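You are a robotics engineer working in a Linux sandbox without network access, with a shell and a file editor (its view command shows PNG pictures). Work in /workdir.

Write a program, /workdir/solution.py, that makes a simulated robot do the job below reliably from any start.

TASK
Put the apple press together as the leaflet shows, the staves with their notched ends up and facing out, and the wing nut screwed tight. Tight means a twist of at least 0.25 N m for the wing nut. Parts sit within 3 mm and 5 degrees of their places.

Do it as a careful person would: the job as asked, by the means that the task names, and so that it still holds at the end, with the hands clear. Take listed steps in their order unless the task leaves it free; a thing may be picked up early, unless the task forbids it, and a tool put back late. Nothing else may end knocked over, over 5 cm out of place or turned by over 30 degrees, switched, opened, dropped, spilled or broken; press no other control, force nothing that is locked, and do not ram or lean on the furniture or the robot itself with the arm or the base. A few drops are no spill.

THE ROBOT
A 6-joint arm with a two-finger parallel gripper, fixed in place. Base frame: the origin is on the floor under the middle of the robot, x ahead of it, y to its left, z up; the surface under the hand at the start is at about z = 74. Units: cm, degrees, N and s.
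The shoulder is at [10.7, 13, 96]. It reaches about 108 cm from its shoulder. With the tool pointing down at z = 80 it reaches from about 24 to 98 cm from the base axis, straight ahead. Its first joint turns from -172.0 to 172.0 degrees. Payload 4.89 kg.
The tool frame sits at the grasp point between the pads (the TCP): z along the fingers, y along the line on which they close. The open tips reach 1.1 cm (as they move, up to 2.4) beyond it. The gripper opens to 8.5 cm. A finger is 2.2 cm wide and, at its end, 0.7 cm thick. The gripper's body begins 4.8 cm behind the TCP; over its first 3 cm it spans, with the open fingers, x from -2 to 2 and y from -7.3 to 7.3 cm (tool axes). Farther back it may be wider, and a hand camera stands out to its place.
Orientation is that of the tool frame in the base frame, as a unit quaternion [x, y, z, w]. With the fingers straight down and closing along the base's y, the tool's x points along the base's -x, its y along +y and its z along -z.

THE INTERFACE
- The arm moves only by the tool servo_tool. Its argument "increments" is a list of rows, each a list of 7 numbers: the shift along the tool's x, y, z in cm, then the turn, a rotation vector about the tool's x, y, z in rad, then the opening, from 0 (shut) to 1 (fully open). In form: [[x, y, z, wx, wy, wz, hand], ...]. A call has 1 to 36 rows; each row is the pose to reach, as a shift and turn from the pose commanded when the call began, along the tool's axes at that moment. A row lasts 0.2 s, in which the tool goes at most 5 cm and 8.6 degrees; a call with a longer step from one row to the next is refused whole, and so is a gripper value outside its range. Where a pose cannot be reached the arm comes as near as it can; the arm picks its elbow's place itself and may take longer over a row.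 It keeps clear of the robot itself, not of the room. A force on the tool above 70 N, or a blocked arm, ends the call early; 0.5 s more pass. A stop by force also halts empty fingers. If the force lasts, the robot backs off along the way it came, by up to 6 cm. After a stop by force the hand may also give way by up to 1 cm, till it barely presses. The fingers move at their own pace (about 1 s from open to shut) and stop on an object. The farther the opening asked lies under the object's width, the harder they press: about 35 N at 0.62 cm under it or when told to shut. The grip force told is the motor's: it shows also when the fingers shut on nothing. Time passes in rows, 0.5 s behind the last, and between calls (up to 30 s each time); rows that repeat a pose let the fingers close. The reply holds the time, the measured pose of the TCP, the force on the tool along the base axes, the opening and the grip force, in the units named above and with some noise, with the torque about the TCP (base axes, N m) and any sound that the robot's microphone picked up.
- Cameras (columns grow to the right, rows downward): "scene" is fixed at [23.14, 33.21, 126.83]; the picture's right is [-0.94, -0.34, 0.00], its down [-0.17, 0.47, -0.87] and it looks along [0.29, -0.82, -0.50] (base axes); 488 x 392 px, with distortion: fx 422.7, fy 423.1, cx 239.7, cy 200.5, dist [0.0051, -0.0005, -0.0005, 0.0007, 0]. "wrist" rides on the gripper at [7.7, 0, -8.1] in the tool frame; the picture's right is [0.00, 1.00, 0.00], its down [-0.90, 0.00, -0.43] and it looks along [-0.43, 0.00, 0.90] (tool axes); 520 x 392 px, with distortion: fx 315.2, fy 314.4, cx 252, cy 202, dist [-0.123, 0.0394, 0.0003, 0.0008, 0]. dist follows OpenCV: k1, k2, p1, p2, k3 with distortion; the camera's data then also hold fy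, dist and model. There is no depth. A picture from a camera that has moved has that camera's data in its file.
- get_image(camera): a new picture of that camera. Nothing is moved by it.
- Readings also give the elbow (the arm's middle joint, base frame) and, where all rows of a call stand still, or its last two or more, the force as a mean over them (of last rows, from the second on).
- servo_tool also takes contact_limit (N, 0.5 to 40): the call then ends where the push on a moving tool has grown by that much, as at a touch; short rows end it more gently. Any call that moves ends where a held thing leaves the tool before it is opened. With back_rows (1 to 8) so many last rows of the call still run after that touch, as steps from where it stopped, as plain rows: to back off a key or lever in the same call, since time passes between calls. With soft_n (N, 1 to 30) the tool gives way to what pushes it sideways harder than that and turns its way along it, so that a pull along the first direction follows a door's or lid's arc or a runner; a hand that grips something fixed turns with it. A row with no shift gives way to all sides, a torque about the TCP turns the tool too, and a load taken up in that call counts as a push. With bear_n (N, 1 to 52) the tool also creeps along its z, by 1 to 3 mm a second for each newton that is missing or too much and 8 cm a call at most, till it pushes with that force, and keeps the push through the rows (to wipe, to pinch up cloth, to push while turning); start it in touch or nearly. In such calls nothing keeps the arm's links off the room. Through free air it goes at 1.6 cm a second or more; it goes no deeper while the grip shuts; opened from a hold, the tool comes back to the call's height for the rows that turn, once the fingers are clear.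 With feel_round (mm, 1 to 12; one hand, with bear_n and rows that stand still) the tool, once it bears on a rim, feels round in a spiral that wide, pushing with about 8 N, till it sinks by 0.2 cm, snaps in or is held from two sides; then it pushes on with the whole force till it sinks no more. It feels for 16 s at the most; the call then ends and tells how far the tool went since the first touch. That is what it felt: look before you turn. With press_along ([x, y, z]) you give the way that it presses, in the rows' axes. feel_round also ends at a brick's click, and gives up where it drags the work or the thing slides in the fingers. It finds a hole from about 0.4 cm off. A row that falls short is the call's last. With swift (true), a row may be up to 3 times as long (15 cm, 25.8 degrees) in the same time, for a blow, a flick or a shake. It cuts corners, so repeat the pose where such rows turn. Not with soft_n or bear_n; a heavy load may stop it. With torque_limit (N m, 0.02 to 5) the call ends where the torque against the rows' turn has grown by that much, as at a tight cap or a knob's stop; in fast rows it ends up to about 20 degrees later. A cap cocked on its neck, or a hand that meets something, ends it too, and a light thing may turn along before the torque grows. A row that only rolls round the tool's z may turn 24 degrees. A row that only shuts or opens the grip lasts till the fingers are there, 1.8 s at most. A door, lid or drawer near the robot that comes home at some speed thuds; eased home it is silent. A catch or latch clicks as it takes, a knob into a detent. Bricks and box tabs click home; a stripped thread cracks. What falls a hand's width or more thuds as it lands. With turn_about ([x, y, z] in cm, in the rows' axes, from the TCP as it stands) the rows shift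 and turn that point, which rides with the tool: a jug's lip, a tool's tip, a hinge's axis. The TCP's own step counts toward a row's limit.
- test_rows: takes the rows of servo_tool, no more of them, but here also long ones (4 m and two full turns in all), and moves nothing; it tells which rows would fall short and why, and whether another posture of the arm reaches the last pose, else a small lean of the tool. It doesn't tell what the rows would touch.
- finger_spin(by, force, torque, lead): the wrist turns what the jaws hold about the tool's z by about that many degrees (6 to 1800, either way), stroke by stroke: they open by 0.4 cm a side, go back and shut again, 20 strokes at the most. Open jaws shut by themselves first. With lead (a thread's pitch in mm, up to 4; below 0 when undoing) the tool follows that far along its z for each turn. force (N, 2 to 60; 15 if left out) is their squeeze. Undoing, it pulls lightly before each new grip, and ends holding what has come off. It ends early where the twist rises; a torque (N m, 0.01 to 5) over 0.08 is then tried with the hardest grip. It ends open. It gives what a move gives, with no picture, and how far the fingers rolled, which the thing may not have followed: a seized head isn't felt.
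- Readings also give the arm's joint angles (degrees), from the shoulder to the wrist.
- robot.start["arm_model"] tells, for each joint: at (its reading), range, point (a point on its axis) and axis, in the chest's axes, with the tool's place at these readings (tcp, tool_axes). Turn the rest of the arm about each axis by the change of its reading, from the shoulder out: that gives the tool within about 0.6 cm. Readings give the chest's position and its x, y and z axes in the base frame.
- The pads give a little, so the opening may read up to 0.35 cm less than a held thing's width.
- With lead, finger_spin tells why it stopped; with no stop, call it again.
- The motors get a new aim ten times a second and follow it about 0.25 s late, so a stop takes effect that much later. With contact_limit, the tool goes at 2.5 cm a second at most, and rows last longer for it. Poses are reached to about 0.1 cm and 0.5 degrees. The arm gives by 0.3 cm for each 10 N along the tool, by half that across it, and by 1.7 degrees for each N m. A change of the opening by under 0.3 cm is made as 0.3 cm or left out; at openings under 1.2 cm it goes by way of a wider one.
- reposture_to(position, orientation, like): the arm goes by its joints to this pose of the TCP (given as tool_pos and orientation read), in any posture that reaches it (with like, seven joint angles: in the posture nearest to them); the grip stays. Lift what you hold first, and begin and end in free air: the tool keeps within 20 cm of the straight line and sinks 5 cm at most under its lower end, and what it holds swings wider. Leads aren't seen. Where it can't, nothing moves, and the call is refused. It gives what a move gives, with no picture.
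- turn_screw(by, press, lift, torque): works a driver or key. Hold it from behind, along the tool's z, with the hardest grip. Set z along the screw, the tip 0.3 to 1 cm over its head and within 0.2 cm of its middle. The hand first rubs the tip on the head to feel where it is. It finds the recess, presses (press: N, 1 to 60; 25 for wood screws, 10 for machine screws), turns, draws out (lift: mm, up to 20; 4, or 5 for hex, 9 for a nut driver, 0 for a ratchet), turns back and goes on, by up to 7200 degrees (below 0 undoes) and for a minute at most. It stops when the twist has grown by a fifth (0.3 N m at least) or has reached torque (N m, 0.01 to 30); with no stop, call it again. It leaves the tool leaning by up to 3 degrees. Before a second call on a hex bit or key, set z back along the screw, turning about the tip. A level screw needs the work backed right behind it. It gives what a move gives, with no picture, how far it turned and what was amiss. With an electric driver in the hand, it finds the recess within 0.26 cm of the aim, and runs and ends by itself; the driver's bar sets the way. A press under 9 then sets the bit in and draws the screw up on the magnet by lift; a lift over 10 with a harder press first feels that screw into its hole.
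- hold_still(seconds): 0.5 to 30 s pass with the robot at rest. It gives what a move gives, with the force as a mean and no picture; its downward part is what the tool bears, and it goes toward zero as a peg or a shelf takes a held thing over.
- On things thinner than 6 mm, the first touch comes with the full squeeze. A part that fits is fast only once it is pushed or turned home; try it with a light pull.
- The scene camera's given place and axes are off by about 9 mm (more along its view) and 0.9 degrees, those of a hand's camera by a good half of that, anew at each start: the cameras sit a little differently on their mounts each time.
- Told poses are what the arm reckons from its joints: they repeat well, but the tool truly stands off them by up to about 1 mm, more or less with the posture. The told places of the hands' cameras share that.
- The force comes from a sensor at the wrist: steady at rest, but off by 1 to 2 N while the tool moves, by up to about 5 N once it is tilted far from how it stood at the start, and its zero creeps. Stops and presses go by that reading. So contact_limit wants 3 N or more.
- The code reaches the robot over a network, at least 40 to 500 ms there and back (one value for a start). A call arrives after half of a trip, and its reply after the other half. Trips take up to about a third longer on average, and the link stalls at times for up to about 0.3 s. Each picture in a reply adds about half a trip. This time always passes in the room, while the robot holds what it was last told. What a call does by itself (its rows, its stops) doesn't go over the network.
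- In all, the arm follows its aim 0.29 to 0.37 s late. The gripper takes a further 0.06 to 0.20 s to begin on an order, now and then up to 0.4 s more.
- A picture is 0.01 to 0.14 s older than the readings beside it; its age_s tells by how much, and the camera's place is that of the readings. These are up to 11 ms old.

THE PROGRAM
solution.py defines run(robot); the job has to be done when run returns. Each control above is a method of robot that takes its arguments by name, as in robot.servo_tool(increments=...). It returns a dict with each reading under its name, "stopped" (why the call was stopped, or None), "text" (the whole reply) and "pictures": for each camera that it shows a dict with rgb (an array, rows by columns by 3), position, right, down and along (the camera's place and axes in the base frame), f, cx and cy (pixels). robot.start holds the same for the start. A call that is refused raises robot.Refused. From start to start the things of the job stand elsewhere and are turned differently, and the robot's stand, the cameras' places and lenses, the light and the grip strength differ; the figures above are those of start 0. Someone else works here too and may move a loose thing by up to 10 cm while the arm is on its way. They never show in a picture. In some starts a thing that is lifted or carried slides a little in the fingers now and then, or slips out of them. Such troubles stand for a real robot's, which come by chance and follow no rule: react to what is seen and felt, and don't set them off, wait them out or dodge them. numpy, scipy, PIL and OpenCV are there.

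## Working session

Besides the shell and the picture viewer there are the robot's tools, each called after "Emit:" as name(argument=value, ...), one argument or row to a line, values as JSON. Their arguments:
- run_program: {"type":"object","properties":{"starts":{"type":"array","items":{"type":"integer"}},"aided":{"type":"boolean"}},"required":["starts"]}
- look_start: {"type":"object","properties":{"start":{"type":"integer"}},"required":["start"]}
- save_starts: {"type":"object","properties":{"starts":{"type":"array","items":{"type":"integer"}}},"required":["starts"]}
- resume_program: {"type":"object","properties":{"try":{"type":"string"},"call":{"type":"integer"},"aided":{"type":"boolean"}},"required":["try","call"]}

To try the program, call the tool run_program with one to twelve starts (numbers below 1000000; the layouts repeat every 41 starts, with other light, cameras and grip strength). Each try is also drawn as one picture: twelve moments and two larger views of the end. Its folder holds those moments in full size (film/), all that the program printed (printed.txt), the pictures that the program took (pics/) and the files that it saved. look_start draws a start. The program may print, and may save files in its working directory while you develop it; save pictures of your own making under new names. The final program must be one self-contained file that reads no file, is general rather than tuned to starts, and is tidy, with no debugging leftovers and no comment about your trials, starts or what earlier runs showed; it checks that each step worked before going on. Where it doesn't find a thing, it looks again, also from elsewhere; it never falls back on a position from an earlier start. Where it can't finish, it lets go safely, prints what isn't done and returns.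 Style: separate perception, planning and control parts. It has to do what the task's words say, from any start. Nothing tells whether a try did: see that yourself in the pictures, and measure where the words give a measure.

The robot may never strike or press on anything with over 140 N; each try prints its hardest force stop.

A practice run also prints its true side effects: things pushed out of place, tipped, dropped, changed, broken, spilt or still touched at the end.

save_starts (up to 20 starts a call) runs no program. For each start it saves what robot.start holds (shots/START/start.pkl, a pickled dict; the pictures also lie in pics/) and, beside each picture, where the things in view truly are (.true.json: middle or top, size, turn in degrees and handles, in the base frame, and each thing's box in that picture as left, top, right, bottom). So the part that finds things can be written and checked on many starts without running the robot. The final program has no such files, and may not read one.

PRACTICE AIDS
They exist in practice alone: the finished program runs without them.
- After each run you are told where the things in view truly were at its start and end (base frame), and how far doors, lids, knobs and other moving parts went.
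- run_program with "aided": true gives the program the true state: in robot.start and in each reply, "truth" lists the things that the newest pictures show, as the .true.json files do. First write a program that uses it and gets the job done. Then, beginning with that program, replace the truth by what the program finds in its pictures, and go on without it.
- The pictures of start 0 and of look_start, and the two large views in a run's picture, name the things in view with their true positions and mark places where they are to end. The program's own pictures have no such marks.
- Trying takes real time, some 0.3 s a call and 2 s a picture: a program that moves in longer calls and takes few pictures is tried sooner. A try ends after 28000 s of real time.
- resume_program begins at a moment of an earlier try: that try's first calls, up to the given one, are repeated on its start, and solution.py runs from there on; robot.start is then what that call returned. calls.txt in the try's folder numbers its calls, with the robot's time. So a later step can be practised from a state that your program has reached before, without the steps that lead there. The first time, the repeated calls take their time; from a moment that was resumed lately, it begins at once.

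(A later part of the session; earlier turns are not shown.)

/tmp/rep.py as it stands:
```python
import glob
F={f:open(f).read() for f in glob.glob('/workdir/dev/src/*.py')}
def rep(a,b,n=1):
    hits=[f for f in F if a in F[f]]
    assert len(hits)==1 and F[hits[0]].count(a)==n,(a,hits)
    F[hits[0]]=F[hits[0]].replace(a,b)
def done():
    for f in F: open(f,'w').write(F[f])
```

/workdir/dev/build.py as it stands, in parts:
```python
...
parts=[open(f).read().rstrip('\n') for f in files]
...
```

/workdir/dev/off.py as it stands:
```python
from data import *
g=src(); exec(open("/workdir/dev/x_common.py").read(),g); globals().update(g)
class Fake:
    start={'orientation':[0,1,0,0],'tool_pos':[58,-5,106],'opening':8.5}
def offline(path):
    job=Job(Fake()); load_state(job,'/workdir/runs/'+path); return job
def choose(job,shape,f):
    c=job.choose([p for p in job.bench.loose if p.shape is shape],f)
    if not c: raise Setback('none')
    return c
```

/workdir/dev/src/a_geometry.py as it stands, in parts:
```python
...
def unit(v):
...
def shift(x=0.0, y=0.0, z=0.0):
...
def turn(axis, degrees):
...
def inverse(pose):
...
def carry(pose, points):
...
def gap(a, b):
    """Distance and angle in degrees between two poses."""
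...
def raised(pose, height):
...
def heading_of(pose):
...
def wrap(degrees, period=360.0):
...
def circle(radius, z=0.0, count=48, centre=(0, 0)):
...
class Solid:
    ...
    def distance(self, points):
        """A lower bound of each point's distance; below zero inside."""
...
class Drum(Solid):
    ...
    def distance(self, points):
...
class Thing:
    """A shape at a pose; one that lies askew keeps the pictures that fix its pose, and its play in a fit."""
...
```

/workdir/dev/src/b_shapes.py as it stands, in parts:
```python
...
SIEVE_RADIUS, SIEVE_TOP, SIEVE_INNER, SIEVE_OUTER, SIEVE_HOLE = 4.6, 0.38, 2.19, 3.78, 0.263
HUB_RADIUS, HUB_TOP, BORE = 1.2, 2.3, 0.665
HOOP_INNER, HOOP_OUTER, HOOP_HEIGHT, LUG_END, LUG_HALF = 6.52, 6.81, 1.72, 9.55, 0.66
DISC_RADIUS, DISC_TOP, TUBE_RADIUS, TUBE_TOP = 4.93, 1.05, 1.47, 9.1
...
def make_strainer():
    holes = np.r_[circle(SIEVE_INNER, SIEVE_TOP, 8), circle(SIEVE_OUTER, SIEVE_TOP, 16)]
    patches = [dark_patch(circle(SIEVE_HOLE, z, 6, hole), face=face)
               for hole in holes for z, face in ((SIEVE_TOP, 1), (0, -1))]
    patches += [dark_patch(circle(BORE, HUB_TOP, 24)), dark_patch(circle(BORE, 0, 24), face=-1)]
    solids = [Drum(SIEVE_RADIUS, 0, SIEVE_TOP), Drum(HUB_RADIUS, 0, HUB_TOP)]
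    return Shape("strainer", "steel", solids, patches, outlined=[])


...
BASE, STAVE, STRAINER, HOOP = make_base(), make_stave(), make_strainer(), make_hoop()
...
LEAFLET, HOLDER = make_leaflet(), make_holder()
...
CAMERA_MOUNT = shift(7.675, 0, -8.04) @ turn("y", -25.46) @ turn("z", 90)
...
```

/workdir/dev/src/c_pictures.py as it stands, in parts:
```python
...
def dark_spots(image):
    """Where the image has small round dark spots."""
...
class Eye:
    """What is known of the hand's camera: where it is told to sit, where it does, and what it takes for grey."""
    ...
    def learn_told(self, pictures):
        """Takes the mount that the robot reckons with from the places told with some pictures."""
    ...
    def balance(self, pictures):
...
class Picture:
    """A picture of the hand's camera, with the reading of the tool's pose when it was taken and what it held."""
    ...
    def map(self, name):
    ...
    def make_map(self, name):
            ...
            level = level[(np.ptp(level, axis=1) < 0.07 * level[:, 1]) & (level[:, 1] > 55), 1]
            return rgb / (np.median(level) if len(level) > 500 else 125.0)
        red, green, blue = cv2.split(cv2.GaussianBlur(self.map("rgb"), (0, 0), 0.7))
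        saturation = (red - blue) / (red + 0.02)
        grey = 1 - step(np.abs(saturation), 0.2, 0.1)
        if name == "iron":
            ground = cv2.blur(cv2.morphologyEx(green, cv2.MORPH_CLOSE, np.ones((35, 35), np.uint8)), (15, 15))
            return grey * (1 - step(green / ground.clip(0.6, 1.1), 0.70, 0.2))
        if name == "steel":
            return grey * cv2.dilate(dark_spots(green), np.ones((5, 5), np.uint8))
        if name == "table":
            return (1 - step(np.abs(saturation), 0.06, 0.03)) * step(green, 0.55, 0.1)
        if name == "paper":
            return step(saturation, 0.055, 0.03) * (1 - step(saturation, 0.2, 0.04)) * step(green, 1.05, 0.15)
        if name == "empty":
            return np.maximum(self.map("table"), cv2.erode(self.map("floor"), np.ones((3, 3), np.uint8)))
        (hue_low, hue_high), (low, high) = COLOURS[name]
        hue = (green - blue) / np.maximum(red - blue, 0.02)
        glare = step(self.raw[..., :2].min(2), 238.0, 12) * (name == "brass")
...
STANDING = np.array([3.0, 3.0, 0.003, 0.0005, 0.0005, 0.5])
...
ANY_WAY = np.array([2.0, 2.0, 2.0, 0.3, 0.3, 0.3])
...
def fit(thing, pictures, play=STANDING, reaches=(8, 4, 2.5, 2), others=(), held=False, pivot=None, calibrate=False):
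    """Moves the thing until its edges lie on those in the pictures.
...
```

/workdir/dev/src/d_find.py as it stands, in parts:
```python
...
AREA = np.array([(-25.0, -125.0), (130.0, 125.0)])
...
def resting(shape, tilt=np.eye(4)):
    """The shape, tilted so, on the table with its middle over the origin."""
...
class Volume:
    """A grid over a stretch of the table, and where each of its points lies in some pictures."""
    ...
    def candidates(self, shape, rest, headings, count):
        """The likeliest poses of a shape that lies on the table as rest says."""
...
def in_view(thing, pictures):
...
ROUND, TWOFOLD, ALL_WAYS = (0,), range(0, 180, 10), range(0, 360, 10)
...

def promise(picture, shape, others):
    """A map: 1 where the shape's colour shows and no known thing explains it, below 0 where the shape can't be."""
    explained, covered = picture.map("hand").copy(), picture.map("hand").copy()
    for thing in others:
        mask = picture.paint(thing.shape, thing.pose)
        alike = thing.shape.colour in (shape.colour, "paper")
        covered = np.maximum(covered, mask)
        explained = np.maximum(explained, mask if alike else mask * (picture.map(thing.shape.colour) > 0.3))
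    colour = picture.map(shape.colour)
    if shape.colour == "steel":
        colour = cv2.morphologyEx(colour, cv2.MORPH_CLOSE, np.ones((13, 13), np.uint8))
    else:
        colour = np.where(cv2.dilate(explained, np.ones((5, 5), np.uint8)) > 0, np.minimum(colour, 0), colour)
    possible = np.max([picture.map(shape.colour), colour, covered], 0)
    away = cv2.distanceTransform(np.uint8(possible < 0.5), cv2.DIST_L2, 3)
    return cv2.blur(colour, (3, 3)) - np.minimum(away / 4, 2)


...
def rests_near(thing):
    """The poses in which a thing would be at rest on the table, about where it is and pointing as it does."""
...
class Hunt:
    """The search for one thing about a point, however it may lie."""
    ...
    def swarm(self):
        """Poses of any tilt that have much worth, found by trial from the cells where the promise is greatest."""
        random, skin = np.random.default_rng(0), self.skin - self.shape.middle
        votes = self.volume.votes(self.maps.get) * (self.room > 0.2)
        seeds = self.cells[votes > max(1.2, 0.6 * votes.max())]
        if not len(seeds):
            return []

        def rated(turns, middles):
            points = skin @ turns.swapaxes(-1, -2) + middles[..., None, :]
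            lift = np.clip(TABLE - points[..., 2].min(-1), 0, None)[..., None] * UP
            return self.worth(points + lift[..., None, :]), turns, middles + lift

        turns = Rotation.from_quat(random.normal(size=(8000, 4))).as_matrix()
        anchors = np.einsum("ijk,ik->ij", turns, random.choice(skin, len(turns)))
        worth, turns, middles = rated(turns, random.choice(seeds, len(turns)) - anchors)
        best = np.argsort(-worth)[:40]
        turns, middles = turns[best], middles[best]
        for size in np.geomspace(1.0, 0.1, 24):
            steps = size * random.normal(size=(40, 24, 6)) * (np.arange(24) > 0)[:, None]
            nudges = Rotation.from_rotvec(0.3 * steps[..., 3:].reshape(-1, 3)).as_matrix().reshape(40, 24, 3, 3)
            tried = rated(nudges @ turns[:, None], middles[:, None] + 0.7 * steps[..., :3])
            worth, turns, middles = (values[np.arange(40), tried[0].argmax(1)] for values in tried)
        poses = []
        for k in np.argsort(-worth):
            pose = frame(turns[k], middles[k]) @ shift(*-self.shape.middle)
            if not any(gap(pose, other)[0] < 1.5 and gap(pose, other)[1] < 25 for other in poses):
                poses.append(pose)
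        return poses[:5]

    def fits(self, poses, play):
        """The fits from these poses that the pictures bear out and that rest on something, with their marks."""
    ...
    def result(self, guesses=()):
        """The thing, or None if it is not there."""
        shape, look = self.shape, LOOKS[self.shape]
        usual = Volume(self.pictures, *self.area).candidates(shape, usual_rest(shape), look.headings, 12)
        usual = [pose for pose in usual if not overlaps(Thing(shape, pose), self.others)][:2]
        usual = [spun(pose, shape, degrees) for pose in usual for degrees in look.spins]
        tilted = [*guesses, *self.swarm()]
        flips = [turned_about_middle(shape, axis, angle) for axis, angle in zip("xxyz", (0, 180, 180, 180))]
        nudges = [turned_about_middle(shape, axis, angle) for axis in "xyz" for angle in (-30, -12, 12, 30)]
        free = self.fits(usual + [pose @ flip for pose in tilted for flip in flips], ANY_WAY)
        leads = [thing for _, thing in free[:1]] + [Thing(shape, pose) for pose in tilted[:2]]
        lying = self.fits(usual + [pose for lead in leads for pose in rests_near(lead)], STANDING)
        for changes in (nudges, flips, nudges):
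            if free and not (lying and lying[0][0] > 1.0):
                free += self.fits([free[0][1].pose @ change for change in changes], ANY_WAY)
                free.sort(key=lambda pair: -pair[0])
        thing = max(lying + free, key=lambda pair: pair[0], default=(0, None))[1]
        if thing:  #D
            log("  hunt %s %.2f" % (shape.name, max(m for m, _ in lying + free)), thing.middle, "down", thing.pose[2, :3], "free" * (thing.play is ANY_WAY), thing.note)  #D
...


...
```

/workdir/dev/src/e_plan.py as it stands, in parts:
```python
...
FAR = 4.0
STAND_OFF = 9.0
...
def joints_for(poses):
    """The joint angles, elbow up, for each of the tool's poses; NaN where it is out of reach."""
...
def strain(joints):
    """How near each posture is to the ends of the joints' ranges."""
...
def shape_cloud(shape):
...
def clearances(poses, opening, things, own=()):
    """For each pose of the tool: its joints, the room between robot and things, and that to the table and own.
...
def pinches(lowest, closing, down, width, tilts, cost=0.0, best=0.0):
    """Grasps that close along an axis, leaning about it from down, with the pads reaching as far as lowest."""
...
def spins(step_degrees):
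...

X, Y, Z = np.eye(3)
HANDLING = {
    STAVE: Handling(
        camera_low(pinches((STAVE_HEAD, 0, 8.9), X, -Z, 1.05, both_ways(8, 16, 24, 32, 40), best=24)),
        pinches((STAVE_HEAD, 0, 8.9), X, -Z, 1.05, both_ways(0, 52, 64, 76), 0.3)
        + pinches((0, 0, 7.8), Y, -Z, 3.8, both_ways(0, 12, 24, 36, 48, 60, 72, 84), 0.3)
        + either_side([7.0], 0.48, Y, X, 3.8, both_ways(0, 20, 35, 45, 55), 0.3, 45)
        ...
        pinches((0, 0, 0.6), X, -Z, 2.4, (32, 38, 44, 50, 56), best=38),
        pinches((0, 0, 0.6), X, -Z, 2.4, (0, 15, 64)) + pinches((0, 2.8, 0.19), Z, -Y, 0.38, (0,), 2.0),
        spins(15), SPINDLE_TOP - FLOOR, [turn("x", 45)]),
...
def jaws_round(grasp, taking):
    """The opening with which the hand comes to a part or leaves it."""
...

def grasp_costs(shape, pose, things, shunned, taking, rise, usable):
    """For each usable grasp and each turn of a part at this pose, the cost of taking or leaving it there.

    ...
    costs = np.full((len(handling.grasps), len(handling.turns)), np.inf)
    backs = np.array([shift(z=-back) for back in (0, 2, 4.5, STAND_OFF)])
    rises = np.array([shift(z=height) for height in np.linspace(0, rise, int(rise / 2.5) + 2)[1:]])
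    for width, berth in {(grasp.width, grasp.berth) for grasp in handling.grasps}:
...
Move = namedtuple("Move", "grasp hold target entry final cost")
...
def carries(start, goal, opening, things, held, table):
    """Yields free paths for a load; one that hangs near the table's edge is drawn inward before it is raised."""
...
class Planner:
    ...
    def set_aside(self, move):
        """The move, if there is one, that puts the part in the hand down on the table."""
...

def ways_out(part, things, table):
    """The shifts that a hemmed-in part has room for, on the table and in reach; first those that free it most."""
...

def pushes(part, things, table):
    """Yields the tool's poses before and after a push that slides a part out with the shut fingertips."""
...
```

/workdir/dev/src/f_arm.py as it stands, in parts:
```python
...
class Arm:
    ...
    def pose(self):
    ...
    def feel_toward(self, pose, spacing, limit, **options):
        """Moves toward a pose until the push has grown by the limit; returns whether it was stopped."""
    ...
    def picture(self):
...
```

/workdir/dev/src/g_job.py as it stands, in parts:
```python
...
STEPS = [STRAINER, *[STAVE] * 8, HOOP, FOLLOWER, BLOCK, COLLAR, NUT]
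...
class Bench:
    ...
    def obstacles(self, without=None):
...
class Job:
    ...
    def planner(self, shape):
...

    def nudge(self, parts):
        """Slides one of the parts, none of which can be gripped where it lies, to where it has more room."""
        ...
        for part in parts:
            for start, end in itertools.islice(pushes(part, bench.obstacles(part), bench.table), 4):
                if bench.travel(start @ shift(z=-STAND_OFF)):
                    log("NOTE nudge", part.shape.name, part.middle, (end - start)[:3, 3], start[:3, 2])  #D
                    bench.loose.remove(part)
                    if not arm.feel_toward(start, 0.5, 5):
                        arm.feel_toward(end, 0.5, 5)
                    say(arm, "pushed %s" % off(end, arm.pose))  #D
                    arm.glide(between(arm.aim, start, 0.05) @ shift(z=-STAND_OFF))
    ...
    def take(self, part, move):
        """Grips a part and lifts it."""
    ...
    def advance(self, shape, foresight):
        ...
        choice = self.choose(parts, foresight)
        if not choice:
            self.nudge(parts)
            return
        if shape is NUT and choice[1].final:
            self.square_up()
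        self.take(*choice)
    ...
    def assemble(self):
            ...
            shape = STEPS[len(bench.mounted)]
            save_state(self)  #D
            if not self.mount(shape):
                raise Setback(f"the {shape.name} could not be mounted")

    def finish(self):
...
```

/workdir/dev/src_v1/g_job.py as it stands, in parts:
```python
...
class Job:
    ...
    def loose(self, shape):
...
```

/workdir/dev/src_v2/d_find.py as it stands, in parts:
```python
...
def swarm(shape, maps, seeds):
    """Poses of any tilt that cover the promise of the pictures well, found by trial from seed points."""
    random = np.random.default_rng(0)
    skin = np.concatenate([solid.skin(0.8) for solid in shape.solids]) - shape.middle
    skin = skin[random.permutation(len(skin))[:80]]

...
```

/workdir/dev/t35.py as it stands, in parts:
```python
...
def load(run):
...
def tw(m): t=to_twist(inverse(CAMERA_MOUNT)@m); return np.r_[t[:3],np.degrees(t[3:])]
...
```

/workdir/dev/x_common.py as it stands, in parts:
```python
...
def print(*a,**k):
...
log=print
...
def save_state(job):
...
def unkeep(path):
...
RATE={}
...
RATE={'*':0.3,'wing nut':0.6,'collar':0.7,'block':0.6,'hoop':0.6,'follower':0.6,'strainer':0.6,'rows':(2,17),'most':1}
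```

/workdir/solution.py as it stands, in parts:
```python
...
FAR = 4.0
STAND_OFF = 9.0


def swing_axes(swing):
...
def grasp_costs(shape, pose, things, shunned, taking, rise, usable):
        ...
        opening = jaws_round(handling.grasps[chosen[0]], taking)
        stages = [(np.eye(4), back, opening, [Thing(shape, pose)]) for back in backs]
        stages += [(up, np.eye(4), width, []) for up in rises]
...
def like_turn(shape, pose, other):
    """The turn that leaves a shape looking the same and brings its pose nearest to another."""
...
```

View /workdir/v/f2b.png

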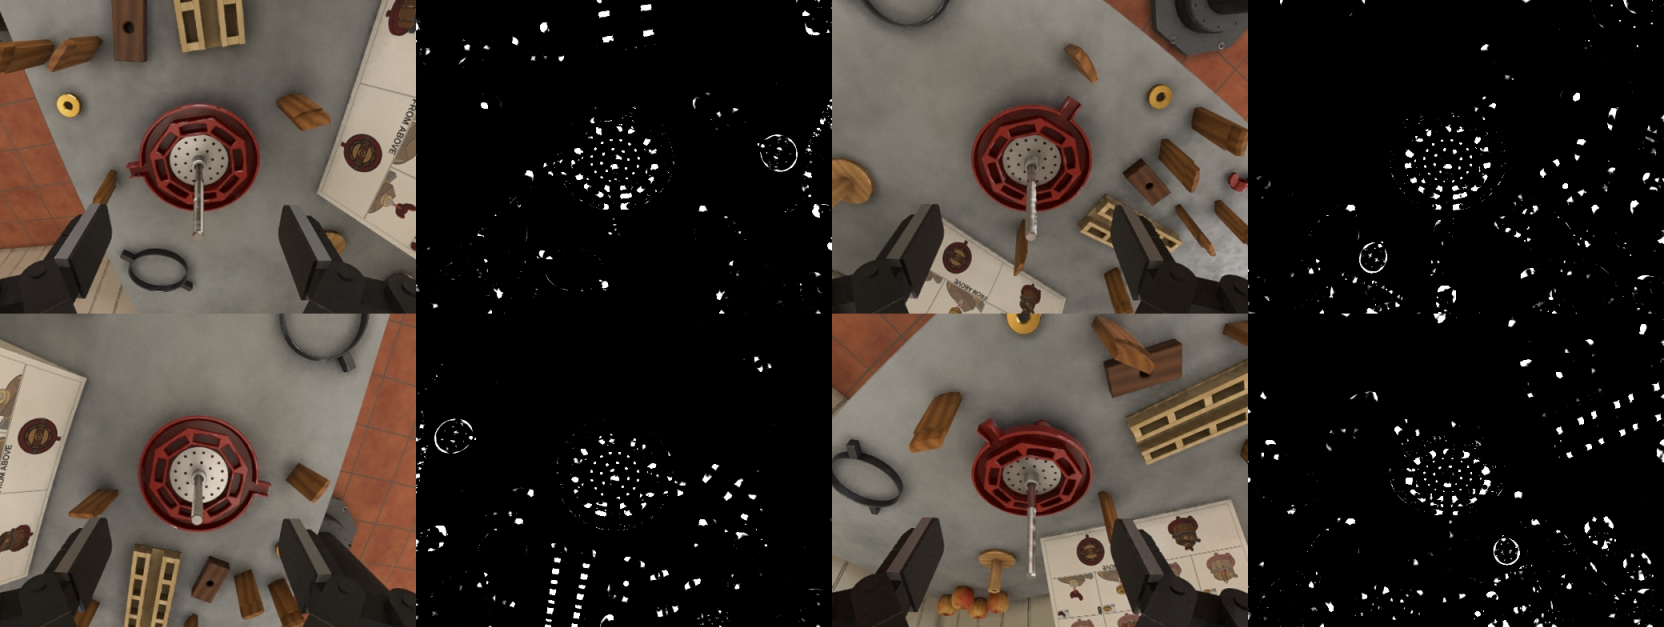

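```bash
cd /workdir/dev; python3 - <<'E'
exec(open('/tmp/rep.py').read())
rep('''HUB_RADIUS, HUB_TOP, BORE = 1.2, 2.3, 0.665
''','''SIEVE_HOLES = np.r_[circle(SIEVE_INNER, SIEVE_TOP / 2, 8), circle(SIEVE_OUTER, SIEVE_TOP / 2, 16)]
HUB_RADIUS, HUB_TOP, BORE = 1.2, 2.3, 0.665
''')
rep('''    holes = np.r_[circle(SIEVE_INNER, SIEVE_TOP, 8), circle(SIEVE_OUTER, SIEVE_TOP, 16)]
''','')
rep('for hole in holes for z, face','for hole in SIEVE_HOLES for z, face')
rep('''        if name == "steel":
            return grey * cv2.dilate(dark_spots(green), np.ones((5, 5), np.uint8))
''','''        if name == "spots":
            return dark_spots(green)
        if name == "steel":
            return grey * cv2.dilate(self.map("spots"), np.ones((5, 5), np.uint8))
''')
rep('''def promise(picture, shape, others):
    """A map: 1 where the shape's colour shows and no known thing explains it, below 0 where the shape can't be."""
''','''def distance_to(mask):
    return cv2.distanceTransform(np.uint8(mask < 0.5), cv2.DIST_L2, 3)


def promise(picture, shape, others):
    """A map: 1 where the shape's colour shows and no known thing explains it, below 0 where the shape can't be.

    The strainer is as grey as the table, so its holes stand for its colour.
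    """
''')
rep('''    colour = picture.map(shape.colour)
    if shape.colour == "steel":
        colour = cv2.morphologyEx(colour, cv2.MORPH_CLOSE, np.ones((13, 13), np.uint8))
    else:
        colour = np.where(cv2.dilate(explained, np.ones((5, 5), np.uint8)) > 0, np.minimum(colour, 0), colour)
    possible = np.max([picture.map(shape.colour), colour, covered], 0)
    away = cv2.distanceTransform(np.uint8(possible < 0.5), cv2.DIST_L2, 3)
    return cv2.blur(colour, (3, 3)) - np.minimum(away / 4, 2)
''','''    colour = picture.map(shape.colour)
    if shape is STRAINER:
        colour = cv2.morphologyEx(colour, cv2.MORPH_CLOSE, np.ones((13, 13), np.uint8))
        telling = np.clip(1 - distance_to(picture.map("spots")) / 6, 0.2, 1)
    else:
        telling = cv2.dilate(explained, np.ones((5, 5), np.uint8)) == 0
    return cv2.blur(colour * telling, (3, 3)) - np.minimum(distance_to(np.maximum(colour, covered)) / 4, 2)
''')
rep('''        random, skin = np.random.default_rng(0), self.skin - self.shape.middle
''','''        random = np.random.default_rng(0)
        skin = (np.r_[SIEVE_HOLES, circle(1, HUB_TOP, 2)] if self.shape is STRAINER else self.skin) - self.shape.middle
''')
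rep('''        lying = self.fits(usual + [pose for lead in leads for pose in rests_near(lead)], STANDING)
        for changes in (nudges, flips, nudges):
            if free and not (lying and lying[0][0] > 1.0):
                free += self.fits([free[0][1].pose @ change for change in changes], ANY_WAY)
                free.sort(key=lambda pair: -pair[0])
''','''        rests = [(lead, pose) for lead in leads for pose in rests_near(lead)]
        lying = self.fits(usual + [pose for _, pose in rests], STANDING)
        if not lying or lying[0][0] < 1.0:
            stacked = [shift(*lead.middle - carry(pose, shape.middle)) @ pose for lead, pose in rests]
            free += self.fits(stacked, ANY_WAY)
            for changes in (nudges, flips, nudges) if free else ():
                best = max(free, key=lambda pair: pair[0])[1]
                free += self.fits([best.pose @ change for change in changes], ANY_WAY)
''')
# planner
rep('''def grasp_costs(shape, pose, things, shunned, taking, rise, usable):''','''def pinned(shape, pose, things):
    """Whether something overhangs a part, so that it can't be lifted straight up."""
    room = shape_cloud(shape).distance(np.array([raised(pose, height) for height in (0, 1.2, 2.5)]), things)
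    return room.min() < min(room[0], 0) - 0.35


def grasp_costs(shape, pose, things, shunned, taking, rise, usable):''')
rep('''    backs = np.array([shift(z=-back) for back in (0, 2, 4.5, STAND_OFF)])
    rises''','''    if taking and rise and pinned(shape, pose, things):
        return costs
    backs = np.array([shift(z=-back) for back in (0, 2, 4.5, STAND_OFF)])
    rises''')
rep('''            for start, end in itertools.islice(pushes(part, bench.obstacles(part), bench.table), 4):
''','''            untried = (push for push in pushes(part, bench.obstacles(part), bench.table)
                       if all(gap(push[0], other)[0] > 2 for other in self.shunned))
            for start, end in itertools.islice(untried, 4):
''')
rep('''                    if not arm.feel_toward(start, 0.5, 5):
                        arm.feel_toward(end, 0.5, 5)
''','''                    if arm.feel_toward(start, 0.5, 5) or arm.feel_toward(end, 0.5, 5):
                        self.shunned.append(start)
''')
done()
E
python3 t50.py 066_start2/hunt_1439_34.pkl 066_start2/hunt_1468_35.pkl 066_start12/hunt_0142_2.pkl 066_start12/hunt_0114_1.pkl 066_start19/hunt_*_1.pkl; cat t35.py
```

```text
  hunt block 1.06 [71.6  14.9  77.65] down [-0.02  0.01  1.  ] free 0.86 0.85 0.01
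066_start2/hunt_1439_34.pkl 4 (array([71.6 , 14.9 , 77.65]), array([-0.02,  0.01,  1.  ]), '0.86 0.85 0.01') 5.7s
  hunt block 1.01 [71.58 14.89 77.67] down [-0.03  0.01  1.  ] free 0.82 0.80 0.01
066_start2/hunt_1468_35.pkl 4 (array([71.58, 14.89, 77.67]), array([-0.03,  0.01,  1.  ]), '0.82 0.80 0.01') 5.6s
  hunt strainer 1.11 [ 68.35 -47.69  75.15] down [ 0. -0. -1.]  0.98 0.51 0.01
066_start12/hunt_0142_2.pkl 4 (array([ 68.35, -47.69,  75.15]), array([ 0., -0., -1.]), '0.98 0.51 0.01') 3.7s
  hunt strainer 1.09 [ 68.35 -47.67  75.15] down [ 0. -0. -1.]  0.98 0.45 0.03
066_start12/hunt_0114_1.pkl 4 (array([ 68.35, -47.67,  75.15]), array([ 0., -0., -1.]), '0.98 0.45 0.03') 3.2s
  hunt strainer 1.16 [ 61.54 -47.76  75.15] down [ 0. -0.  1.]  1.00 0.42 0.11
066_start19/hunt_*_1.pkl 4 (array([ 61.54, -47.76,  75.15]), array([ 0., -0.,  1.]), '1.00 0.42 0.11') 4.0s
"""replay of the calibration with errors put into the told mount: t35.py N SCALE RUN..."""
import sys,json,os,io,contextlib
exec(open('off.py').read())
def load(run):
    D=[]
    for f in sorted(glob.glob('/workdir/runs/'+run+'/pics/*_wrist.png'))[1:13]:
        d=json.load(open(f[:-4]+'.json')); d['rgb']=cv2.imread(f)[:,:,::-1].copy(); D.append(d)
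    return D
def tw(m): t=to_twist(inverse(CAMERA_MOUNT)@m); return np.r_[t[:3],np.degrees(t[3:])]
def calib(D,off,extra):
    job=Job(Fake()); b=job.bench; eye=job.arm.eye
    P=[Picture(d,eye,None,8.5) for d in D]
    for p in P: p.reading=p.told@inverse(CAMERA_MOUNT@off); p.told=p.told@extra
    eye.learn_told(P[:9]); eye.balance(P[:9])
    it=itertools.cycle(P[9:]); b.travel=lambda *a:True; job.arm.picture=lambda:next(it); pics=P[:9]
    with contextlib.redirect_stdout(io.StringIO()) as f: ok=b.meet_base(pics)
    m=np.sum([Edges(p,Thing(PAD_MARKS,np.eye(4)),3,held=True).agreement() for p in pics[:3]],0)
    return ok,f.getvalue().replace('\n',' '),eye.mount,b.base.pose,m[0]/m[1]
def one(run):
    D=load(run); off=shift(z=1.0) if run.endswith('t80') else np.eye(4); rng=np.random.default_rng(int(run.split('start')[1]))
    ok,s,m0,b0,mk=calib(D,off,np.eye(4)); out=['%s %s %s marks %.2f %s %s'%(run,ok,s,mk,tw(m0),b0[:2,3])]
    for k in range(int(sys.argv[1])):
        e=float(sys.argv[2])*rng.normal(size=6)*[.35,.35,.7,*np.radians([.35]*3)]
        told=m0@from_twist(e)
        ok,s,m,b1,mk=calib(D,off,inverse(CAMERA_MOUNT@off)@told); d=gap(m0,m)
        out.append('   err %s %s %s marks %.2f -> %.2f cm %.2f deg base %.2f %s'%(np.r_[e[:3],np.degrees(e[3:])],ok,s,mk,*d,gap(b0,b1)[0],'BAD' if d[0]>.1 else ''))
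    print('\n'.join(out),flush=True)
if __name__=='__main__':
    from multiprocessing import Pool
    Pool(2).map(one,sys.argv[3:],1)
```

```bash
cd /workdir/dev; cat > t52.py <<'E'
from off import *
import sys
for n in sys.argv[1:]:
    f=glob.glob('/workdir/runs/'+n)[0]; shape,P,things,pt=unkeep(f)
    st=sorted(glob.glob(os.path.dirname(f)+'/state_*.pkl'),key=lambda f:int(f.split('_')[-1][:-4]))
    job=offline(st[-1][len('/workdir/runs/'):]); b=job.bench
    part=Hunt(shape,P,things,pt,b.clutter).result()
    b.loose=[t for t in things if t.shape in STEPS and all(gap(t.pose,m.pose)[0]>.5 for m in b.mounted)]+[part]
    t0=time.time(); print(n,'pinned',pinned(shape,part.pose,b.obstacles(part)))
    c=job.choose([part],False); print(c and (c[0].shape.name,c[1].final,c[1].cost),time.time()-t0)
    if not c:
        for s,e in itertools.islice(pushes(part,b.obstacles(part),b.table),6): print('  push',s[:3,3],s[:3,2],(e-s)[:3,3])
E
python3 t52.py 066_start36/hunt_0701_16.pkl 066_start2/hunt_1468_35.pkl 066_start12/hunt_0142_2.pkl 066_start34/hunt_0541_12.pkl; ls -d ../runs/0[56]* | wc -l; ls -d ../runs/05[3489]* | xargs -n1 basename | tr '\n' ' '
```

```text
  hunt stave 0.90 [ 43.73 -51.74  74.7 ] down [-1.  0. -0.]  0.77 0.43 0.07
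066_start36/hunt_0701_16.pkl pinned True
None 0.0624849796295166
  hunt block 1.01 [71.58 14.89 77.67] down [-0.03  0.01  1.  ] free 0.82 0.80 0.01
066_start2/hunt_1468_35.pkl pinned False
block [71.58 14.89 77.67] cost 1.7 True lean 2
('block', True, np.float64(1.7476768459679373)) 0.2708399295806885
  hunt strainer 1.11 [ 68.35 -47.69  75.15] down [ 0. -0. -1.]  0.98 0.51 0.01
066_start12/hunt_0142_2.pkl pinned False
hoop [ 68.02 -55.58  74.86] cost 5.7 False lean 12
('hoop', False, np.float64(5.694867541408495)) 1.6029436588287354
  hunt stave 0.84 [ 65.04 -33.34  82.68] down [0.64 0.37 0.67] free 0.73 0.45 -0.11
066_start34/hunt_0541_12.pkl pinned False
None 0.1619887351989746
  push [ 69.52 -38.05  84.37] [-0.13  0.22 -0.97] [-4.24  4.24  0.  ]
  push [ 66.89 -39.05  84.31] [-0.25  0.43 -0.87] [-1.55  5.8   0.  ]
  push [ 70.77 -37.01  84.49] [-0.13  0.22 -0.97] [-5.2  3.   0. ]
  push [ 71.55 -36.28  84.31] [ 0.    0.5  -0.87] [-5.8   1.55  0.  ]
  push [ 71.89 -34.53  84.31] [ 0.    0.5  -0.87] [-6.  0.  0.]
65
053_start1234 053_start163 053_start20000 053_start271828 053_start300 053_start31415 053_start4321 053_start600001 054_start1500 054_start150000 054_start2718 054_start411 054_start44444 054_start808080 054_start822 054_start9001 058_start12314 058_start16439 058_start20536 058_start24604 058_start28726 058_start32809 058_start4124 058_start8216 059_start205017 059_start369020 059_start36905 059_start41008 059_start492027 059_start697030 059_start82011 059_start943037 
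```

```bash
cd /workdir/dev; cat >> t52.py <<'E'
if 'd' in os.environ:
    T=b.obstacles(part); print(part.pose[:3,2], ways_out(part,T,b.table))
    for way in circle(5,count=24):
        poses=np.array([shift(*s*way)@part.pose for s in np.linspace(0,1,9)])
        if abs(unit(way)@part.pose[:3,2])>.85: print(way,[ (t.shape.name,shape_cloud(shape).distance(poses,[t])) for t in T if t.shape in(BASE,HOLDER)])
E
d=1 python3 t52.py 066_start36/hunt_0701_16.pkl
```

```text
  hunt stave 0.90 [ 43.73 -51.74  74.7 ] down [-1.  0. -0.]  0.77 0.43 0.07
066_start36/hunt_0701_16.pkl pinned True
None 0.06290769577026367
[-0.68  0.73 -0.  ] [array([-7.07,  7.07,  0.  ]), array([ 7.07, -7.07,  0.  ]), array([ 3.54, -3.54,  0.  ]), array([-3.54,  3.54,  0.  ])]
[-1.29  4.83  0.  ] [('base', array([0.74, 0.84, 0.88, 0.88, 0.88, 0.88, 0.88, 0.88, 0.88])), ('stave holder', array([ 0.28,  0.01, -0.23, -0.5 , -0.79, -1.08, -1.1 , -1.1 , -1.1 ]))]
[-2.5   4.33  0.  ] [('base', array([0.74, 0.77, 0.84, 0.88, 0.88, 0.88, 0.88, 0.88, 0.88])), ('stave holder', array([ 0.28,  0.14,  0.  , -0.12, -0.23, -0.34, -0.47, -0.6 , -0.74]))]
[-3.54  3.54  0.  ] [('base', array([0.74, 0.66, 0.59, 0.64, 0.69, 0.6 , 0.71, 0.69, 0.53])), ('stave holder', array([0.28, 0.3 , 0.33, 0.35, 0.37, 0.38, 0.4 , 0.42, 0.44]))]
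[-4.33  2.5   0.  ] [('base', array([ 0.74,  0.53,  0.37,  0.36,  0.31,  0.01, -0.03, -0.24, -0.37])), ('stave holder', array([0.28, 0.46, 0.64, 0.81, 0.99, 1.16, 1.34, 1.51, 1.69]))]
[ 1.29 -4.83  0.  ] [('base', array([ 0.74,  0.43,  0.27,  0.04, -0.21, -0.21, -0.61, -0.79, -0.93])), ('stave holder', array([0.28, 0.56, 0.85, 1.13, 1.41, 1.7 , 2.01, 2.32, 2.64]))]
[ 2.5  -4.33  0.  ] [('base', array([ 0.74,  0.54,  0.43,  0.36,  0.26,  0.24,  0.22, -0.06,  0.01])), ('stave holder', array([0.28, 0.42, 0.55, 0.7 , 0.84, 0.96, 1.11, 1.27, 1.43]))]
[ 3.54 -3.54  0.  ] [('base', array([0.74, 0.64, 0.68, 0.67, 0.71, 0.76, 0.84, 0.81, 0.88])), ('stave holder', array([0.28, 0.28, 0.24, 0.22, 0.22, 0.19, 0.15, 0.16, 0.16]))]
[ 4.33 -2.5   0.  ] [('base', array([0.74, 0.77, 0.88, 0.88, 0.88, 0.88, 0.88, 0.88, 0.88])), ('stave holder', array([ 0.28,  0.12, -0.07, -0.23, -0.36, -0.53, -0.69, -0.88, -1.06]))]
```

```bash
cd /workdir/dev; cat >> t52.py <<'E'
if 'e' in os.environ:
    T=b.obstacles(part); p0=part.pose.copy()
    for sign in (1,-1):
      for d in (0,1.5,3,4.5,6,7.5,9):
        part.pose=shift(*sign*d*p0[:3,2])@p0
        ok=[]
        for L in (1.5,3,5,7):
            g['ways_out']=lambda *a:[sign*L*p0[:3,2]]
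            ok.append(len(list(pushes(part,T,b.table))))
        pin=g['pinned']; g['pinned']=lambda *a:False
        c=grasp_costs(shape,part.pose,T,(),True,2.5,np.ones(len(HANDLING[shape].grasps),bool)).min(); g['pinned']=pin
        print(sign,d,ok,'pinned',pinned(shape,part.pose,T),'grasp',c)
E
e=1 python3 t52.py 066_start36/hunt_0701_16.pkl
```

```text
  hunt stave 0.90 [ 43.73 -51.74  74.7 ] down [-1.  0. -0.]  0.77 0.43 0.07
066_start36/hunt_0701_16.pkl pinned True
None 0.05869722366333008
1 0 [0, 0, 0, 0] pinned True grasp inf
1 1.5 [0, 0, 0, 0] pinned True grasp inf
1 3 [0, 0, 0, 0] pinned True grasp 4.343056440714756
1 4.5 [0, 0, 0, 0] pinned True grasp 1.4794151554480304
1 6 [0, 0, 0, 0] pinned True grasp 0.6239379610296862
1 7.5 [0, 0, 0, 0] pinned True grasp 0.6493950716256236
1 9 [0, 0, 0, 0] pinned False grasp 0.5965789780456987
-1 0 [1, 1, 0, 0] pinned True grasp inf
-1 1.5 [1, 1, 0, 0] pinned True grasp inf
-1 3 [1, 0, 0, 0] pinned True grasp inf
-1 4.5 [0, 0, 0, 0] pinned True grasp inf
-1 6 [0, 0, 0, 0] pinned True grasp 10.875642984946694
-1 7.5 [0, 0, 0, 0] pinned True grasp 1.8112854856945082
-1 9 [0, 0, 0, 0] pinned True grasp 1.414433304338718
```

```bash
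cd /workdir/dev; R=$(ls -d ../runs/05[3489]* ../runs/066* | xargs -n1 basename); ls ../runs/053_start163/pics | head -3; export OMP_NUM_THREADS=1 OPENBLAS_NUM_THREADS=1; time python3 t35.py 0 1 $R > /tmp/cal_new.txt 2>&1; cut -c1-60 /tmp/cal_new.txt | sort | awk '{print $1,$2,$4,$5,$6}' | tr '\n' ';'
```

```text
000_scene.json
000_scene.png
000_wrist.json
053_start1234 True 0.93 marks 0.99;053_start163 True 0.91 marks 1.00;053_start20000 True 0.60 base 0.82;053_start271828 True 0.95 marks 0.67;053_start300 True 0.92 marks 1.00;053_start31415 True 0.87 marks 0.99;053_start4321 True 0.91 marks 1.00;053_start600001 True 0.92 marks 0.03;054_start1500 True 0.92 marks 0.98;054_start150000 True 0.91 marks 0.99;054_start2718 True 0.88 marks 1.00;054_start411 True 0.87 marks 0.94;054_start44444 True 0.92 marks 0.98;054_start808080 True 0.91 marks 0.95;054_start822 True 0.92 marks 0.98;054_start9001 True 0.89 marks 0.99;058_start12314 True 0.89 marks 0.64;058_start16439 True 0.88 marks 0.59;058_start20536 True 0.92 marks 0.92;058_start24604 True 0.90 marks 0.98;058_start28726 True 0.90 marks 0.97;058_start32809 True 0.91 marks 1.00;058_start4124 True 0.93 marks 0.98;058_start8216 True 0.90 marks 0.98;059_start205017 True 0.90 marks 0.98;059_start369020 True 0.93 marks 0.98;059_start36905 True 0.92 marks 0.97;059_start41008 True 0.91 marks 0.97;059_start492027 True 0.89 marks 0.99;059_start697030 True 0.93 marks 0.99;059_start82011 True 0.89 marks 0.96;059_start943037 True 0.88 marks 0.99;066_start12 True 0.93 marks 0.91;066_start19 True 0.91 marks 0.97;066_start2 True 0.86 marks 0.96;066_start26 True 0.93 marks 0.98;066_start34 True 0.93 marks 0.99;066_start36 True 0.89 marks 0.93;066_start8 True 0.93 marks 0.97;
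real	1m59.027s
user	2m35.586s
sys	0m0.252s
```

```bash
cd /workdir/dev; R="053_start20000 053_start271828 053_start600001 058_start12314 058_start16439 066_start2"; export OMP_NUM_THREADS=1 OPENBLAS_NUM_THREADS=1; SRC=src_v7 python3 t35.py 0 1 $R | sort; for r in $R; do grep "$r " /tmp/cal_new.txt; done; python3 -c "
import pickle;print(len(pickle.load(open('/tmp/old_0.pkl','rb'))))"
```

```text
053_start20000 True base 0.83  marks 0.97 [ 0.63 -0.51  0.37 -0.1   0.71 -0.72] [64.34  9.36]
053_start271828 True base 0.95  marks 0.67 [-0.41  0.13 -0.15  0.26  0.14  0.43] [ 24.3  -74.39]
053_start600001 True base 0.92  marks 0.03 [ 0.05 -0.12 -2.05  0.6  -0.07  0.02] [ 54.56 -41.95]
058_start12314 True base 0.89  marks 0.64 [ 0.17  0.52 -0.25 -0.24 -0.07  0.21] [42.32 62.65]
058_start16439 True base 0.88  marks 0.59 [-0.2   0.18  0.33  0.19  0.47 -0.38] [ 24.22 -74.46]
066_start2 True base 0.86  marks 0.96 [-0.2   0.19  0.18 -0.04 -0.86  0.39] [82.34 -2.53]
053_start20000 True base 0.60 base 0.82  marks 0.97 [ 0.63 -0.51  0.37 -0.1   0.71 -0.72] [64.34  9.36]
053_start271828 True base 0.95  marks 0.67 [-0.41  0.13 -0.15  0.26  0.14  0.43] [ 24.3  -74.39]
053_start600001 True base 0.92  marks 0.03 [ 0.05 -0.12 -2.05  0.6  -0.07  0.02] [ 54.56 -41.95]
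058_start12314 True base 0.89  marks 0.64 [ 0.17  0.52 -0.25 -0.24 -0.06  0.21] [42.32 62.65]
058_start16439 True base 0.88  marks 0.59 [-0.2   0.18  0.33  0.19  0.47 -0.38] [ 24.22 -74.46]
066_start2 True base 0.86  marks 0.96 [-0.2   0.19  0.18 -0.04 -0.86  0.39] [82.34 -2.53]
144
```

```bash
cd /workdir/dev; cat > t53.py <<'E'
import sys
exec(open('t35.py').read().split('def tw(')[0])
truth={l.split()[0]:np.array([float(x) for x in l.split('[')[-1].strip(' ]\n').split()]) for l in open('/tmp/cal_new.txt')}
out=[]
for run,xy in sorted(truth.items()):
    D=load(run); eye=Eye(); P=[Picture(d,eye,None,8.5) for d in D]
    for p in P: p.reading=p.told@inverse(CAMERA_MOUNT)
    eye.learn_told(P[:9]); eye.balance(P[:9]); P=P[:9]
    pose=Volume(P,*AREA,cell=1.0).candidates(BASE,resting(BASE),ALL_WAYS,2)[0]
    t=Thing(BASE,pose); s=fit(t,in_view(t,P),reaches=(14,10,6,4,3),calibrate=True)
    out.append((np.linalg.norm(pose[:2,3]-xy),abs(wrap(heading_of(pose)-heading_of(t.pose))),np.linalg.norm(t.pose[:2,3]-xy),s))
out=np.array(out); print(out.mean(0),out.max(0),np.sort(out[:,3])[:6])
E
export OMP_NUM_THREADS=1 OPENBLAS_NUM_THREADS=1; SRC=src_v7 python3 t53.py; python3 t53.py
```

```text
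[0.8  6.9  0.09 0.87] [ 1.56 16.41  0.41  0.94] [0.7  0.71 0.75 0.8  0.8  0.83]
[0.73 5.96 0.08 0.88] [ 1.57 14.96  0.41  0.94] [0.42 0.8  0.83 0.84 0.85 0.85]
```

```bash
cd /workdir/dev; python3 - <<'E'
exec(open('/tmp/rep.py').read())
rep('''X, Y, Z = np.eye(3)
HANDLING = {''','''X, Y, Z = np.eye(3)
RIM_PINCHES = pinches((0, 2.8, SIEVE_TOP / 2), Z, -Y, SIEVE_TOP, (0,), 2.0)
HANDLING = {''')
rep('''(0, 15, 64)) + pinches((0, 2.8, 0.19), Z, -Y, 0.38, (0,), 2.0),''','''(0, 15, 64)) + RIM_PINCHES,''')
rep('''def ways_out(part, things, table):''','''def scoops(part, things):
    """Moves that take a strainer which stands on its hub: one finger goes under the rim, and tips it up in closing."""
    edge, grasp = shift(0, -HUB_RADIUS, HUB_TOP), RIM_PINCHES[0]._replace(berth=6.8)
    holds = spins(15) @ edge @ turn("x", -29) @ inverse(edge) @ grasp.pose
    holds, cost = np.r_[holds, holds @ turn("z", 180)], 0
    for back in (0, 2, 4.5, STAND_OFF):
        joints, room, under = clearances(part.pose @ holds @ shift(z=-back), jaws_round(grasp, True), things, [part])
        cost += np.where((room > 0.5) & (under > 0.1), strain(joints) - room / FAR, np.inf)
    return [Move(grasp, holds[k], part.pose, 0.5, False, cost[k]) for k in np.argsort(cost)[:np.isfinite(cost).sum()]]


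def ways_out(part, things, table):''')
rep('''    def nudge(self, parts):''','''    def scoop(self, part):
        """Takes a strainer that lies upside down by its rim, if there is a way; returns whether it is held."""
        for move in scoops(part, self.bench.obstacles(part)):
            if all(gap(part.pose @ move.hold, other)[1] > 25 for other in self.shunned):
                log("NOTE scoop", (part.pose @ move.hold)[:3, 2:].T)  #D
                self.take(part, move)
                grasp = min(RIM_PINCHES, key=lambda pinch: abs(pinch.pose[2, 1] - move.hold[2, 1]))
                self.move, self.arm.load.pose = move._replace(grasp=grasp, hold=grasp.pose), inverse(grasp.pose)
                return True
        return False

    def nudge(self, parts):''')
rep('''        if not choice:
            self.nudge(parts)
            return
''','''        if not choice:
            if not (shape is STRAINER and self.scoop(parts[0])):
                self.nudge(parts)
            return
''')
done()
E
cat > t54.py <<'E'
from off import *
f='/workdir/runs/066_start12/hunt_0142_2.pkl'; shape,P,things,pt=unkeep(f)
st=sorted(glob.glob(os.path.dirname(f)+'/state_*.pkl')); print(st)
job=offline(st[-1][len('/workdir/runs/'):]); b=job.bench
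part=Hunt(shape,P,things,pt,b.clutter).result()
b.loose=[t for t in b.loose if t.shape is not STRAINER]+[part]
for hoop in (1,0):
    if not hoop: b.loose=[t for t in b.loose if t.shape is not HOOP]
    M=scoops(part,b.obstacles(part)); print(len(M),[(round(m.cost,1),(part.pose@m.hold)[:3,2]) for m in M[:4]])
    if M:
        m=M[0]; T=part.pose@m.hold; print(clearances(T[None],7.18,b.obstacles(part),[part]))
        grasp=min(RIM_PINCHES,key=lambda p:abs(p.pose[2,1]-m.hold[2,1])); b.loose.remove(part)
        for o in job.planner(STRAINER).set_aside(m._replace(grasp=grasp,hold=grasp.pose)):
            G=raised(o.target,2)@o.hold; print(o.cost,o.target[:3,3],o.target[:3,2],G[:3,2],joints_for(G[None]))
            print(next(carries(raised(T,2.5),G,.4,b.obstacles(),Thing(STRAINER,inverse(grasp.pose)),b.table),None) is not None)
        b.loose.append(part)
E
python3 t54.py; grep -n "" ../runs/066_start12/calls.txt | sed -n 45,70p | cut -c1-110; cat go.sh
```

```text
['/workdir/runs/066_start12/state_37.pkl']
  hunt strainer 1.11 [ 68.35 -47.69  75.15] down [ 0. -0. -1.]  0.98 0.51 0.01
8 [(np.float64(-3.7), array([ 0.65, -0.59, -0.48])), (np.float64(-3.7), array([ 0.65, -0.59, -0.48])), (np.float64(-3.5), array([ 0.78, -0.4 , -0.48])), (np.float64(-3.5), array([ 0.78, -0.4 , -0.48]))]
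(array([[-49.59,  56.76, 105.47, 223.02,  83.52, -93.61]]), array([2.95]), array([0.21]))
5.962537557591524 [ 75.72 -38.24  77.25] [ 0.24 -0.66  0.71] [ 0.48 -0.55 -0.68] [[-34.52  46.09 101.73 193.79 100.7  114.69]]
True
15 [(np.float64(-3.9), array([ 0.85, -0.18, -0.48])), (np.float64(-3.9), array([ 0.85, -0.18, -0.48])), (np.float64(-3.8), array([ 0.78, -0.4 , -0.48])), (np.float64(-3.8), array([ 0.78, -0.4 , -0.48]))]
(array([[ -61.46,   56.07,  103.11,  208.83,   48.48, -119.39]]), array([4.]), array([0.21]))
5.962537557591524 [ 76.   -41.19  77.25] [ 0.   -0.71  0.71] [ 0.26 -0.68 -0.68] [[-30.52  49.44  91.78 181.06 117.19 133.22]]
True
45:45 85.7 s servo_tool
46:46 86.0 s test_rows
47:47 86.0 s test_rows
48:48 89.3 s servo_tool
49:49 91.2 s servo_tool
50:50 91.3 s test_rows
51:51 97.2 s servo_tool
52:52 98.6 s servo_tool
53:53 98.7 s get_image
54:54 98.8 s test_rows
55:55 103.5 s servo_tool
56:56 104.8 s servo_tool
57:57 104.8 s get_image
58:58 105.0 s test_rows
59:59 108.5 s servo_tool
60:60 108.5 s get_image
61:61 108.7 s test_rows
62:62 113.3 s servo_tool
63:63 114.8 s servo_tool
64:64 114.9 s get_image
65:65 118.2 s test_rows
66:66 120.6 s servo_tool
67:67 120.7 s get_image
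68:68 120.8 s test_rows
69:69 124.5 s servo_tool
70:70 124.6 s get_image
#!/bin/bash
# go.sh RESUME_PATH|- 'RATE dict'
cd /workdir/dev
if [ "$1" = "-" ]; then R=None; else R="'/workdir/runs/$1'"; fi
sed -i "s|^RESUME=.*|RESUME=$R|" x_common.py; sed -i '$ d' x_common.py; echo "RATE=$2" >> x_common.py
python3 build.py x_common.py; python3 -c "import ast;ast.parse(open('/workdir/solution.py').read())"; tail -2 x_common.py | cut -c1-80
```

```bash
cd /workdir/dev; python3 - <<'E'
exec(open('/tmp/rep.py').read())
rep('''RIM_PINCHES = pinches((0, 2.8, SIEVE_TOP / 2), Z, -Y, SIEVE_TOP, (0,), 2.0)
''','''RIM_PINCHES = [grasp._replace(berth=6.8) for grasp in pinches((0, 2.8, SIEVE_TOP / 2), Z, -Y, SIEVE_TOP, (0,), 2.0)]
''')
rep('''    edge, grasp = shift(0, -HUB_RADIUS, HUB_TOP), RIM_PINCHES[0]._replace(berth=6.8)
    holds = spins(15) @ edge @ turn("x", -29) @ inverse(edge) @ grasp.pose
    holds, cost = np.r_[holds, holds @ turn("z", 180)], 0
    for back in (0, 2, 4.5, STAND_OFF):
        joints, room, under = clearances(part.pose @ holds @ shift(z=-back), jaws_round(grasp, True), things, [part])
        cost += np.where((room > 0.5) & (under > 0.1), strain(joints) - room / FAR, np.inf)
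    return [Move(grasp, holds[k], part.pose, 0.5, False, cost[k]) for k in np.argsort(cost)[:np.isfinite(cost).sum()]]
''','''    edge, moves = shift(0, -HUB_RADIUS, HUB_TOP), []
    for grasp, spin in itertools.product(RIM_PINCHES, spins(15)):
        hold = spin @ edge @ turn("x", -29) @ inverse(edge) @ grasp.pose
        joints, room, under = clearances(part.pose @ hold @ BACKS, jaws_round(grasp, True), things, [part])
        if room.min() > 0.5 and under.min() > 0.1:
            moves.append(Move(grasp, hold, part.pose, 0.5, False, strain(joints).max() - room.min() / FAR))
    return sorted(moves, key=lambda move: move.cost)
''')
rep('''STAND_OFF = 9.0
''','''STAND_OFF = 9.0
BACKS = np.array([shift(z=-back) for back in (0, 2, 4.5, STAND_OFF)])
''')
rep('''    backs = np.array([shift(z=-back) for back in (0, 2, 4.5, STAND_OFF)])
''','')
rep('for back in backs]','for back in BACKS]')
rep('''                grasp = min(RIM_PINCHES, key=lambda pinch: abs(pinch.pose[2, 1] - move.hold[2, 1]))
                self.move, self.arm.load.pose = move._replace(grasp=grasp, hold=grasp.pose), inverse(grasp.pose)
''','''                hold = like_turn(STRAINER, np.eye(4), self.move.hold @ inverse(move.grasp.pose)) @ move.grasp.pose
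                self.move, self.arm.load.pose = move._replace(hold=hold), inverse(hold)
''')
done()
E
sed -i 's/if not self.mount(shape):/if not self.mount(shape) or len(bench.mounted) >= RATE.get("until", 99):  #T/' src/g_job.py; ./go.sh 066_start12/state_37.pkl "{'*':0,'until':1}"; sed -i 's/if not self.mount(shape) or len(bench.mounted) >= RATE.get("until", 99):  #T/if not self.mount(shape):/' src/g_job.py; python3 - <<'E'
exec(open('/tmp/rep.py').read())
rep('''            save_state(self)  #D
''','''            save_state(self)  #D
            if len(bench.mounted) >= RATE.get("until", 99):  #D
                return  #D
''')
done()
E
./go.sh 066_start12/state_37.pkl "{'*':0,'until':1}"
```

```text
    if rng.random()<RATE.get(a.load.shape.name,RATE['*']): FUSE[:]=int(rng.integ
RATE={'*':0,'until':1}
    if rng.random()<RATE.get(a.load.shape.name,RATE['*']): FUSE[:]=int(rng.integ
RATE={'*':0,'until':1}
```

Emit:
resume_program(
  try="066_start12",
  call=49,
  aided=false,
)

```text
start 12: the program ran to its end; ended at 673 s after 377 calls; force stops 0; side effects: none; picture: runs/067_start12/film.png
truly, at the start (base frame, cm): press base middle [79.6, -18.5, 84.0], turned -19.0 degrees; oak stave middle [74.5, 17.9, 79.5], turned 132.0 degrees; oak stave middle [68.9, 0.6, 79.5], turned -45.0 degrees; oak stave middle [57.1, -12.9, 79.5], turned 0.0 degrees; oak stave middle [93.5, 11.0, 79.5], turned 18.0 degrees; oak stave middle [58.3, 18.3, 79.5], turned 118.0 degrees; oak stave middle [83.0, 20.9, 79.5], turned 15.0 degrees; oak stave middle [73.4, 5.8, 79.5], turned -146.0 degrees; oak stave middle [56.6, 8.6, 79.5], turned -9.0 degrees; steel strainer middle [59.8, -24.9, 75.2], turned -86.0 degrees; iron hoop middle [68.1,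 -55.6, 74.9], turned -33.0 degrees; beech follower middle [100.8, -50.9, 78.6], turned -148.0 degrees; pressing block middle [59.0, -5.9, 75.2], turned 9.0 degrees; brass collar middle [66.9, 8.3, 74.6], turned 5.0 degrees; wing nut middle [71.5, 28.8, 75.2], turned -52.0 degrees; stave holder middle [81.0, 7.0, 75.3], turned -90.0 degrees
truly, at the end (base frame, cm): press base middle [79.6, -18.5, 84.0], turned -19.0 degrees; oak stave middle [74.5, 17.9, 79.5], turned 132.0 degrees; oak stave middle [68.9, 0.6, 79.5], turned -45.0 degrees; oak stave middle [57.1, -12.9, 79.5], turned 0.0 degrees; oak stave middle [93.5, 11.0, 79.5], turned 18.0 degrees; oak stave middle [58.3, 18.3, 79.5], turned 118.0 degrees; oak stave middle [83.0, 20.9, 79.5], turned 15.0 degrees; oak stave middle [73.4, 5.8, 79.5], turned -146.0 degrees; oak stave middle [56.6, 8.6, 79.5], turned -9.0 degrees; steel strainer middle [68.9, -44.9, 75.2], turned 45.0 degrees; iron hoop middle [85.1, -41.9, 74.9], turned 20.0 degrees; beech follower middle [100.8, -50.9, 78.6], turned -148.0 degrees; pressing block middle [59.0, -5.9, 75.2], turned 9.0 degrees; brass collar middle [66.9, 8.3, 74.6], turned 5.0 degrees; wing nut middle [71.5, 28.8, 75.2], turned -52.0 degrees
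Setback: the strainer is not where it was
Stopped: the strainer could not be mounted
Traceback (most recent call last):
  File "solution.py", line 2428, in run
    stage()
    ~~~~~^^
  File "solution.py", line 2402, in assemble
    raise Setback(f"the {shape.name} could not be mounted")
<run_path>.Setback: the strainer could not be mounted
Not mounted: strainer, stave, stave, stave, stave, stave, stave, stave, stave, hoop, follower, block, collar, wing nut.
```

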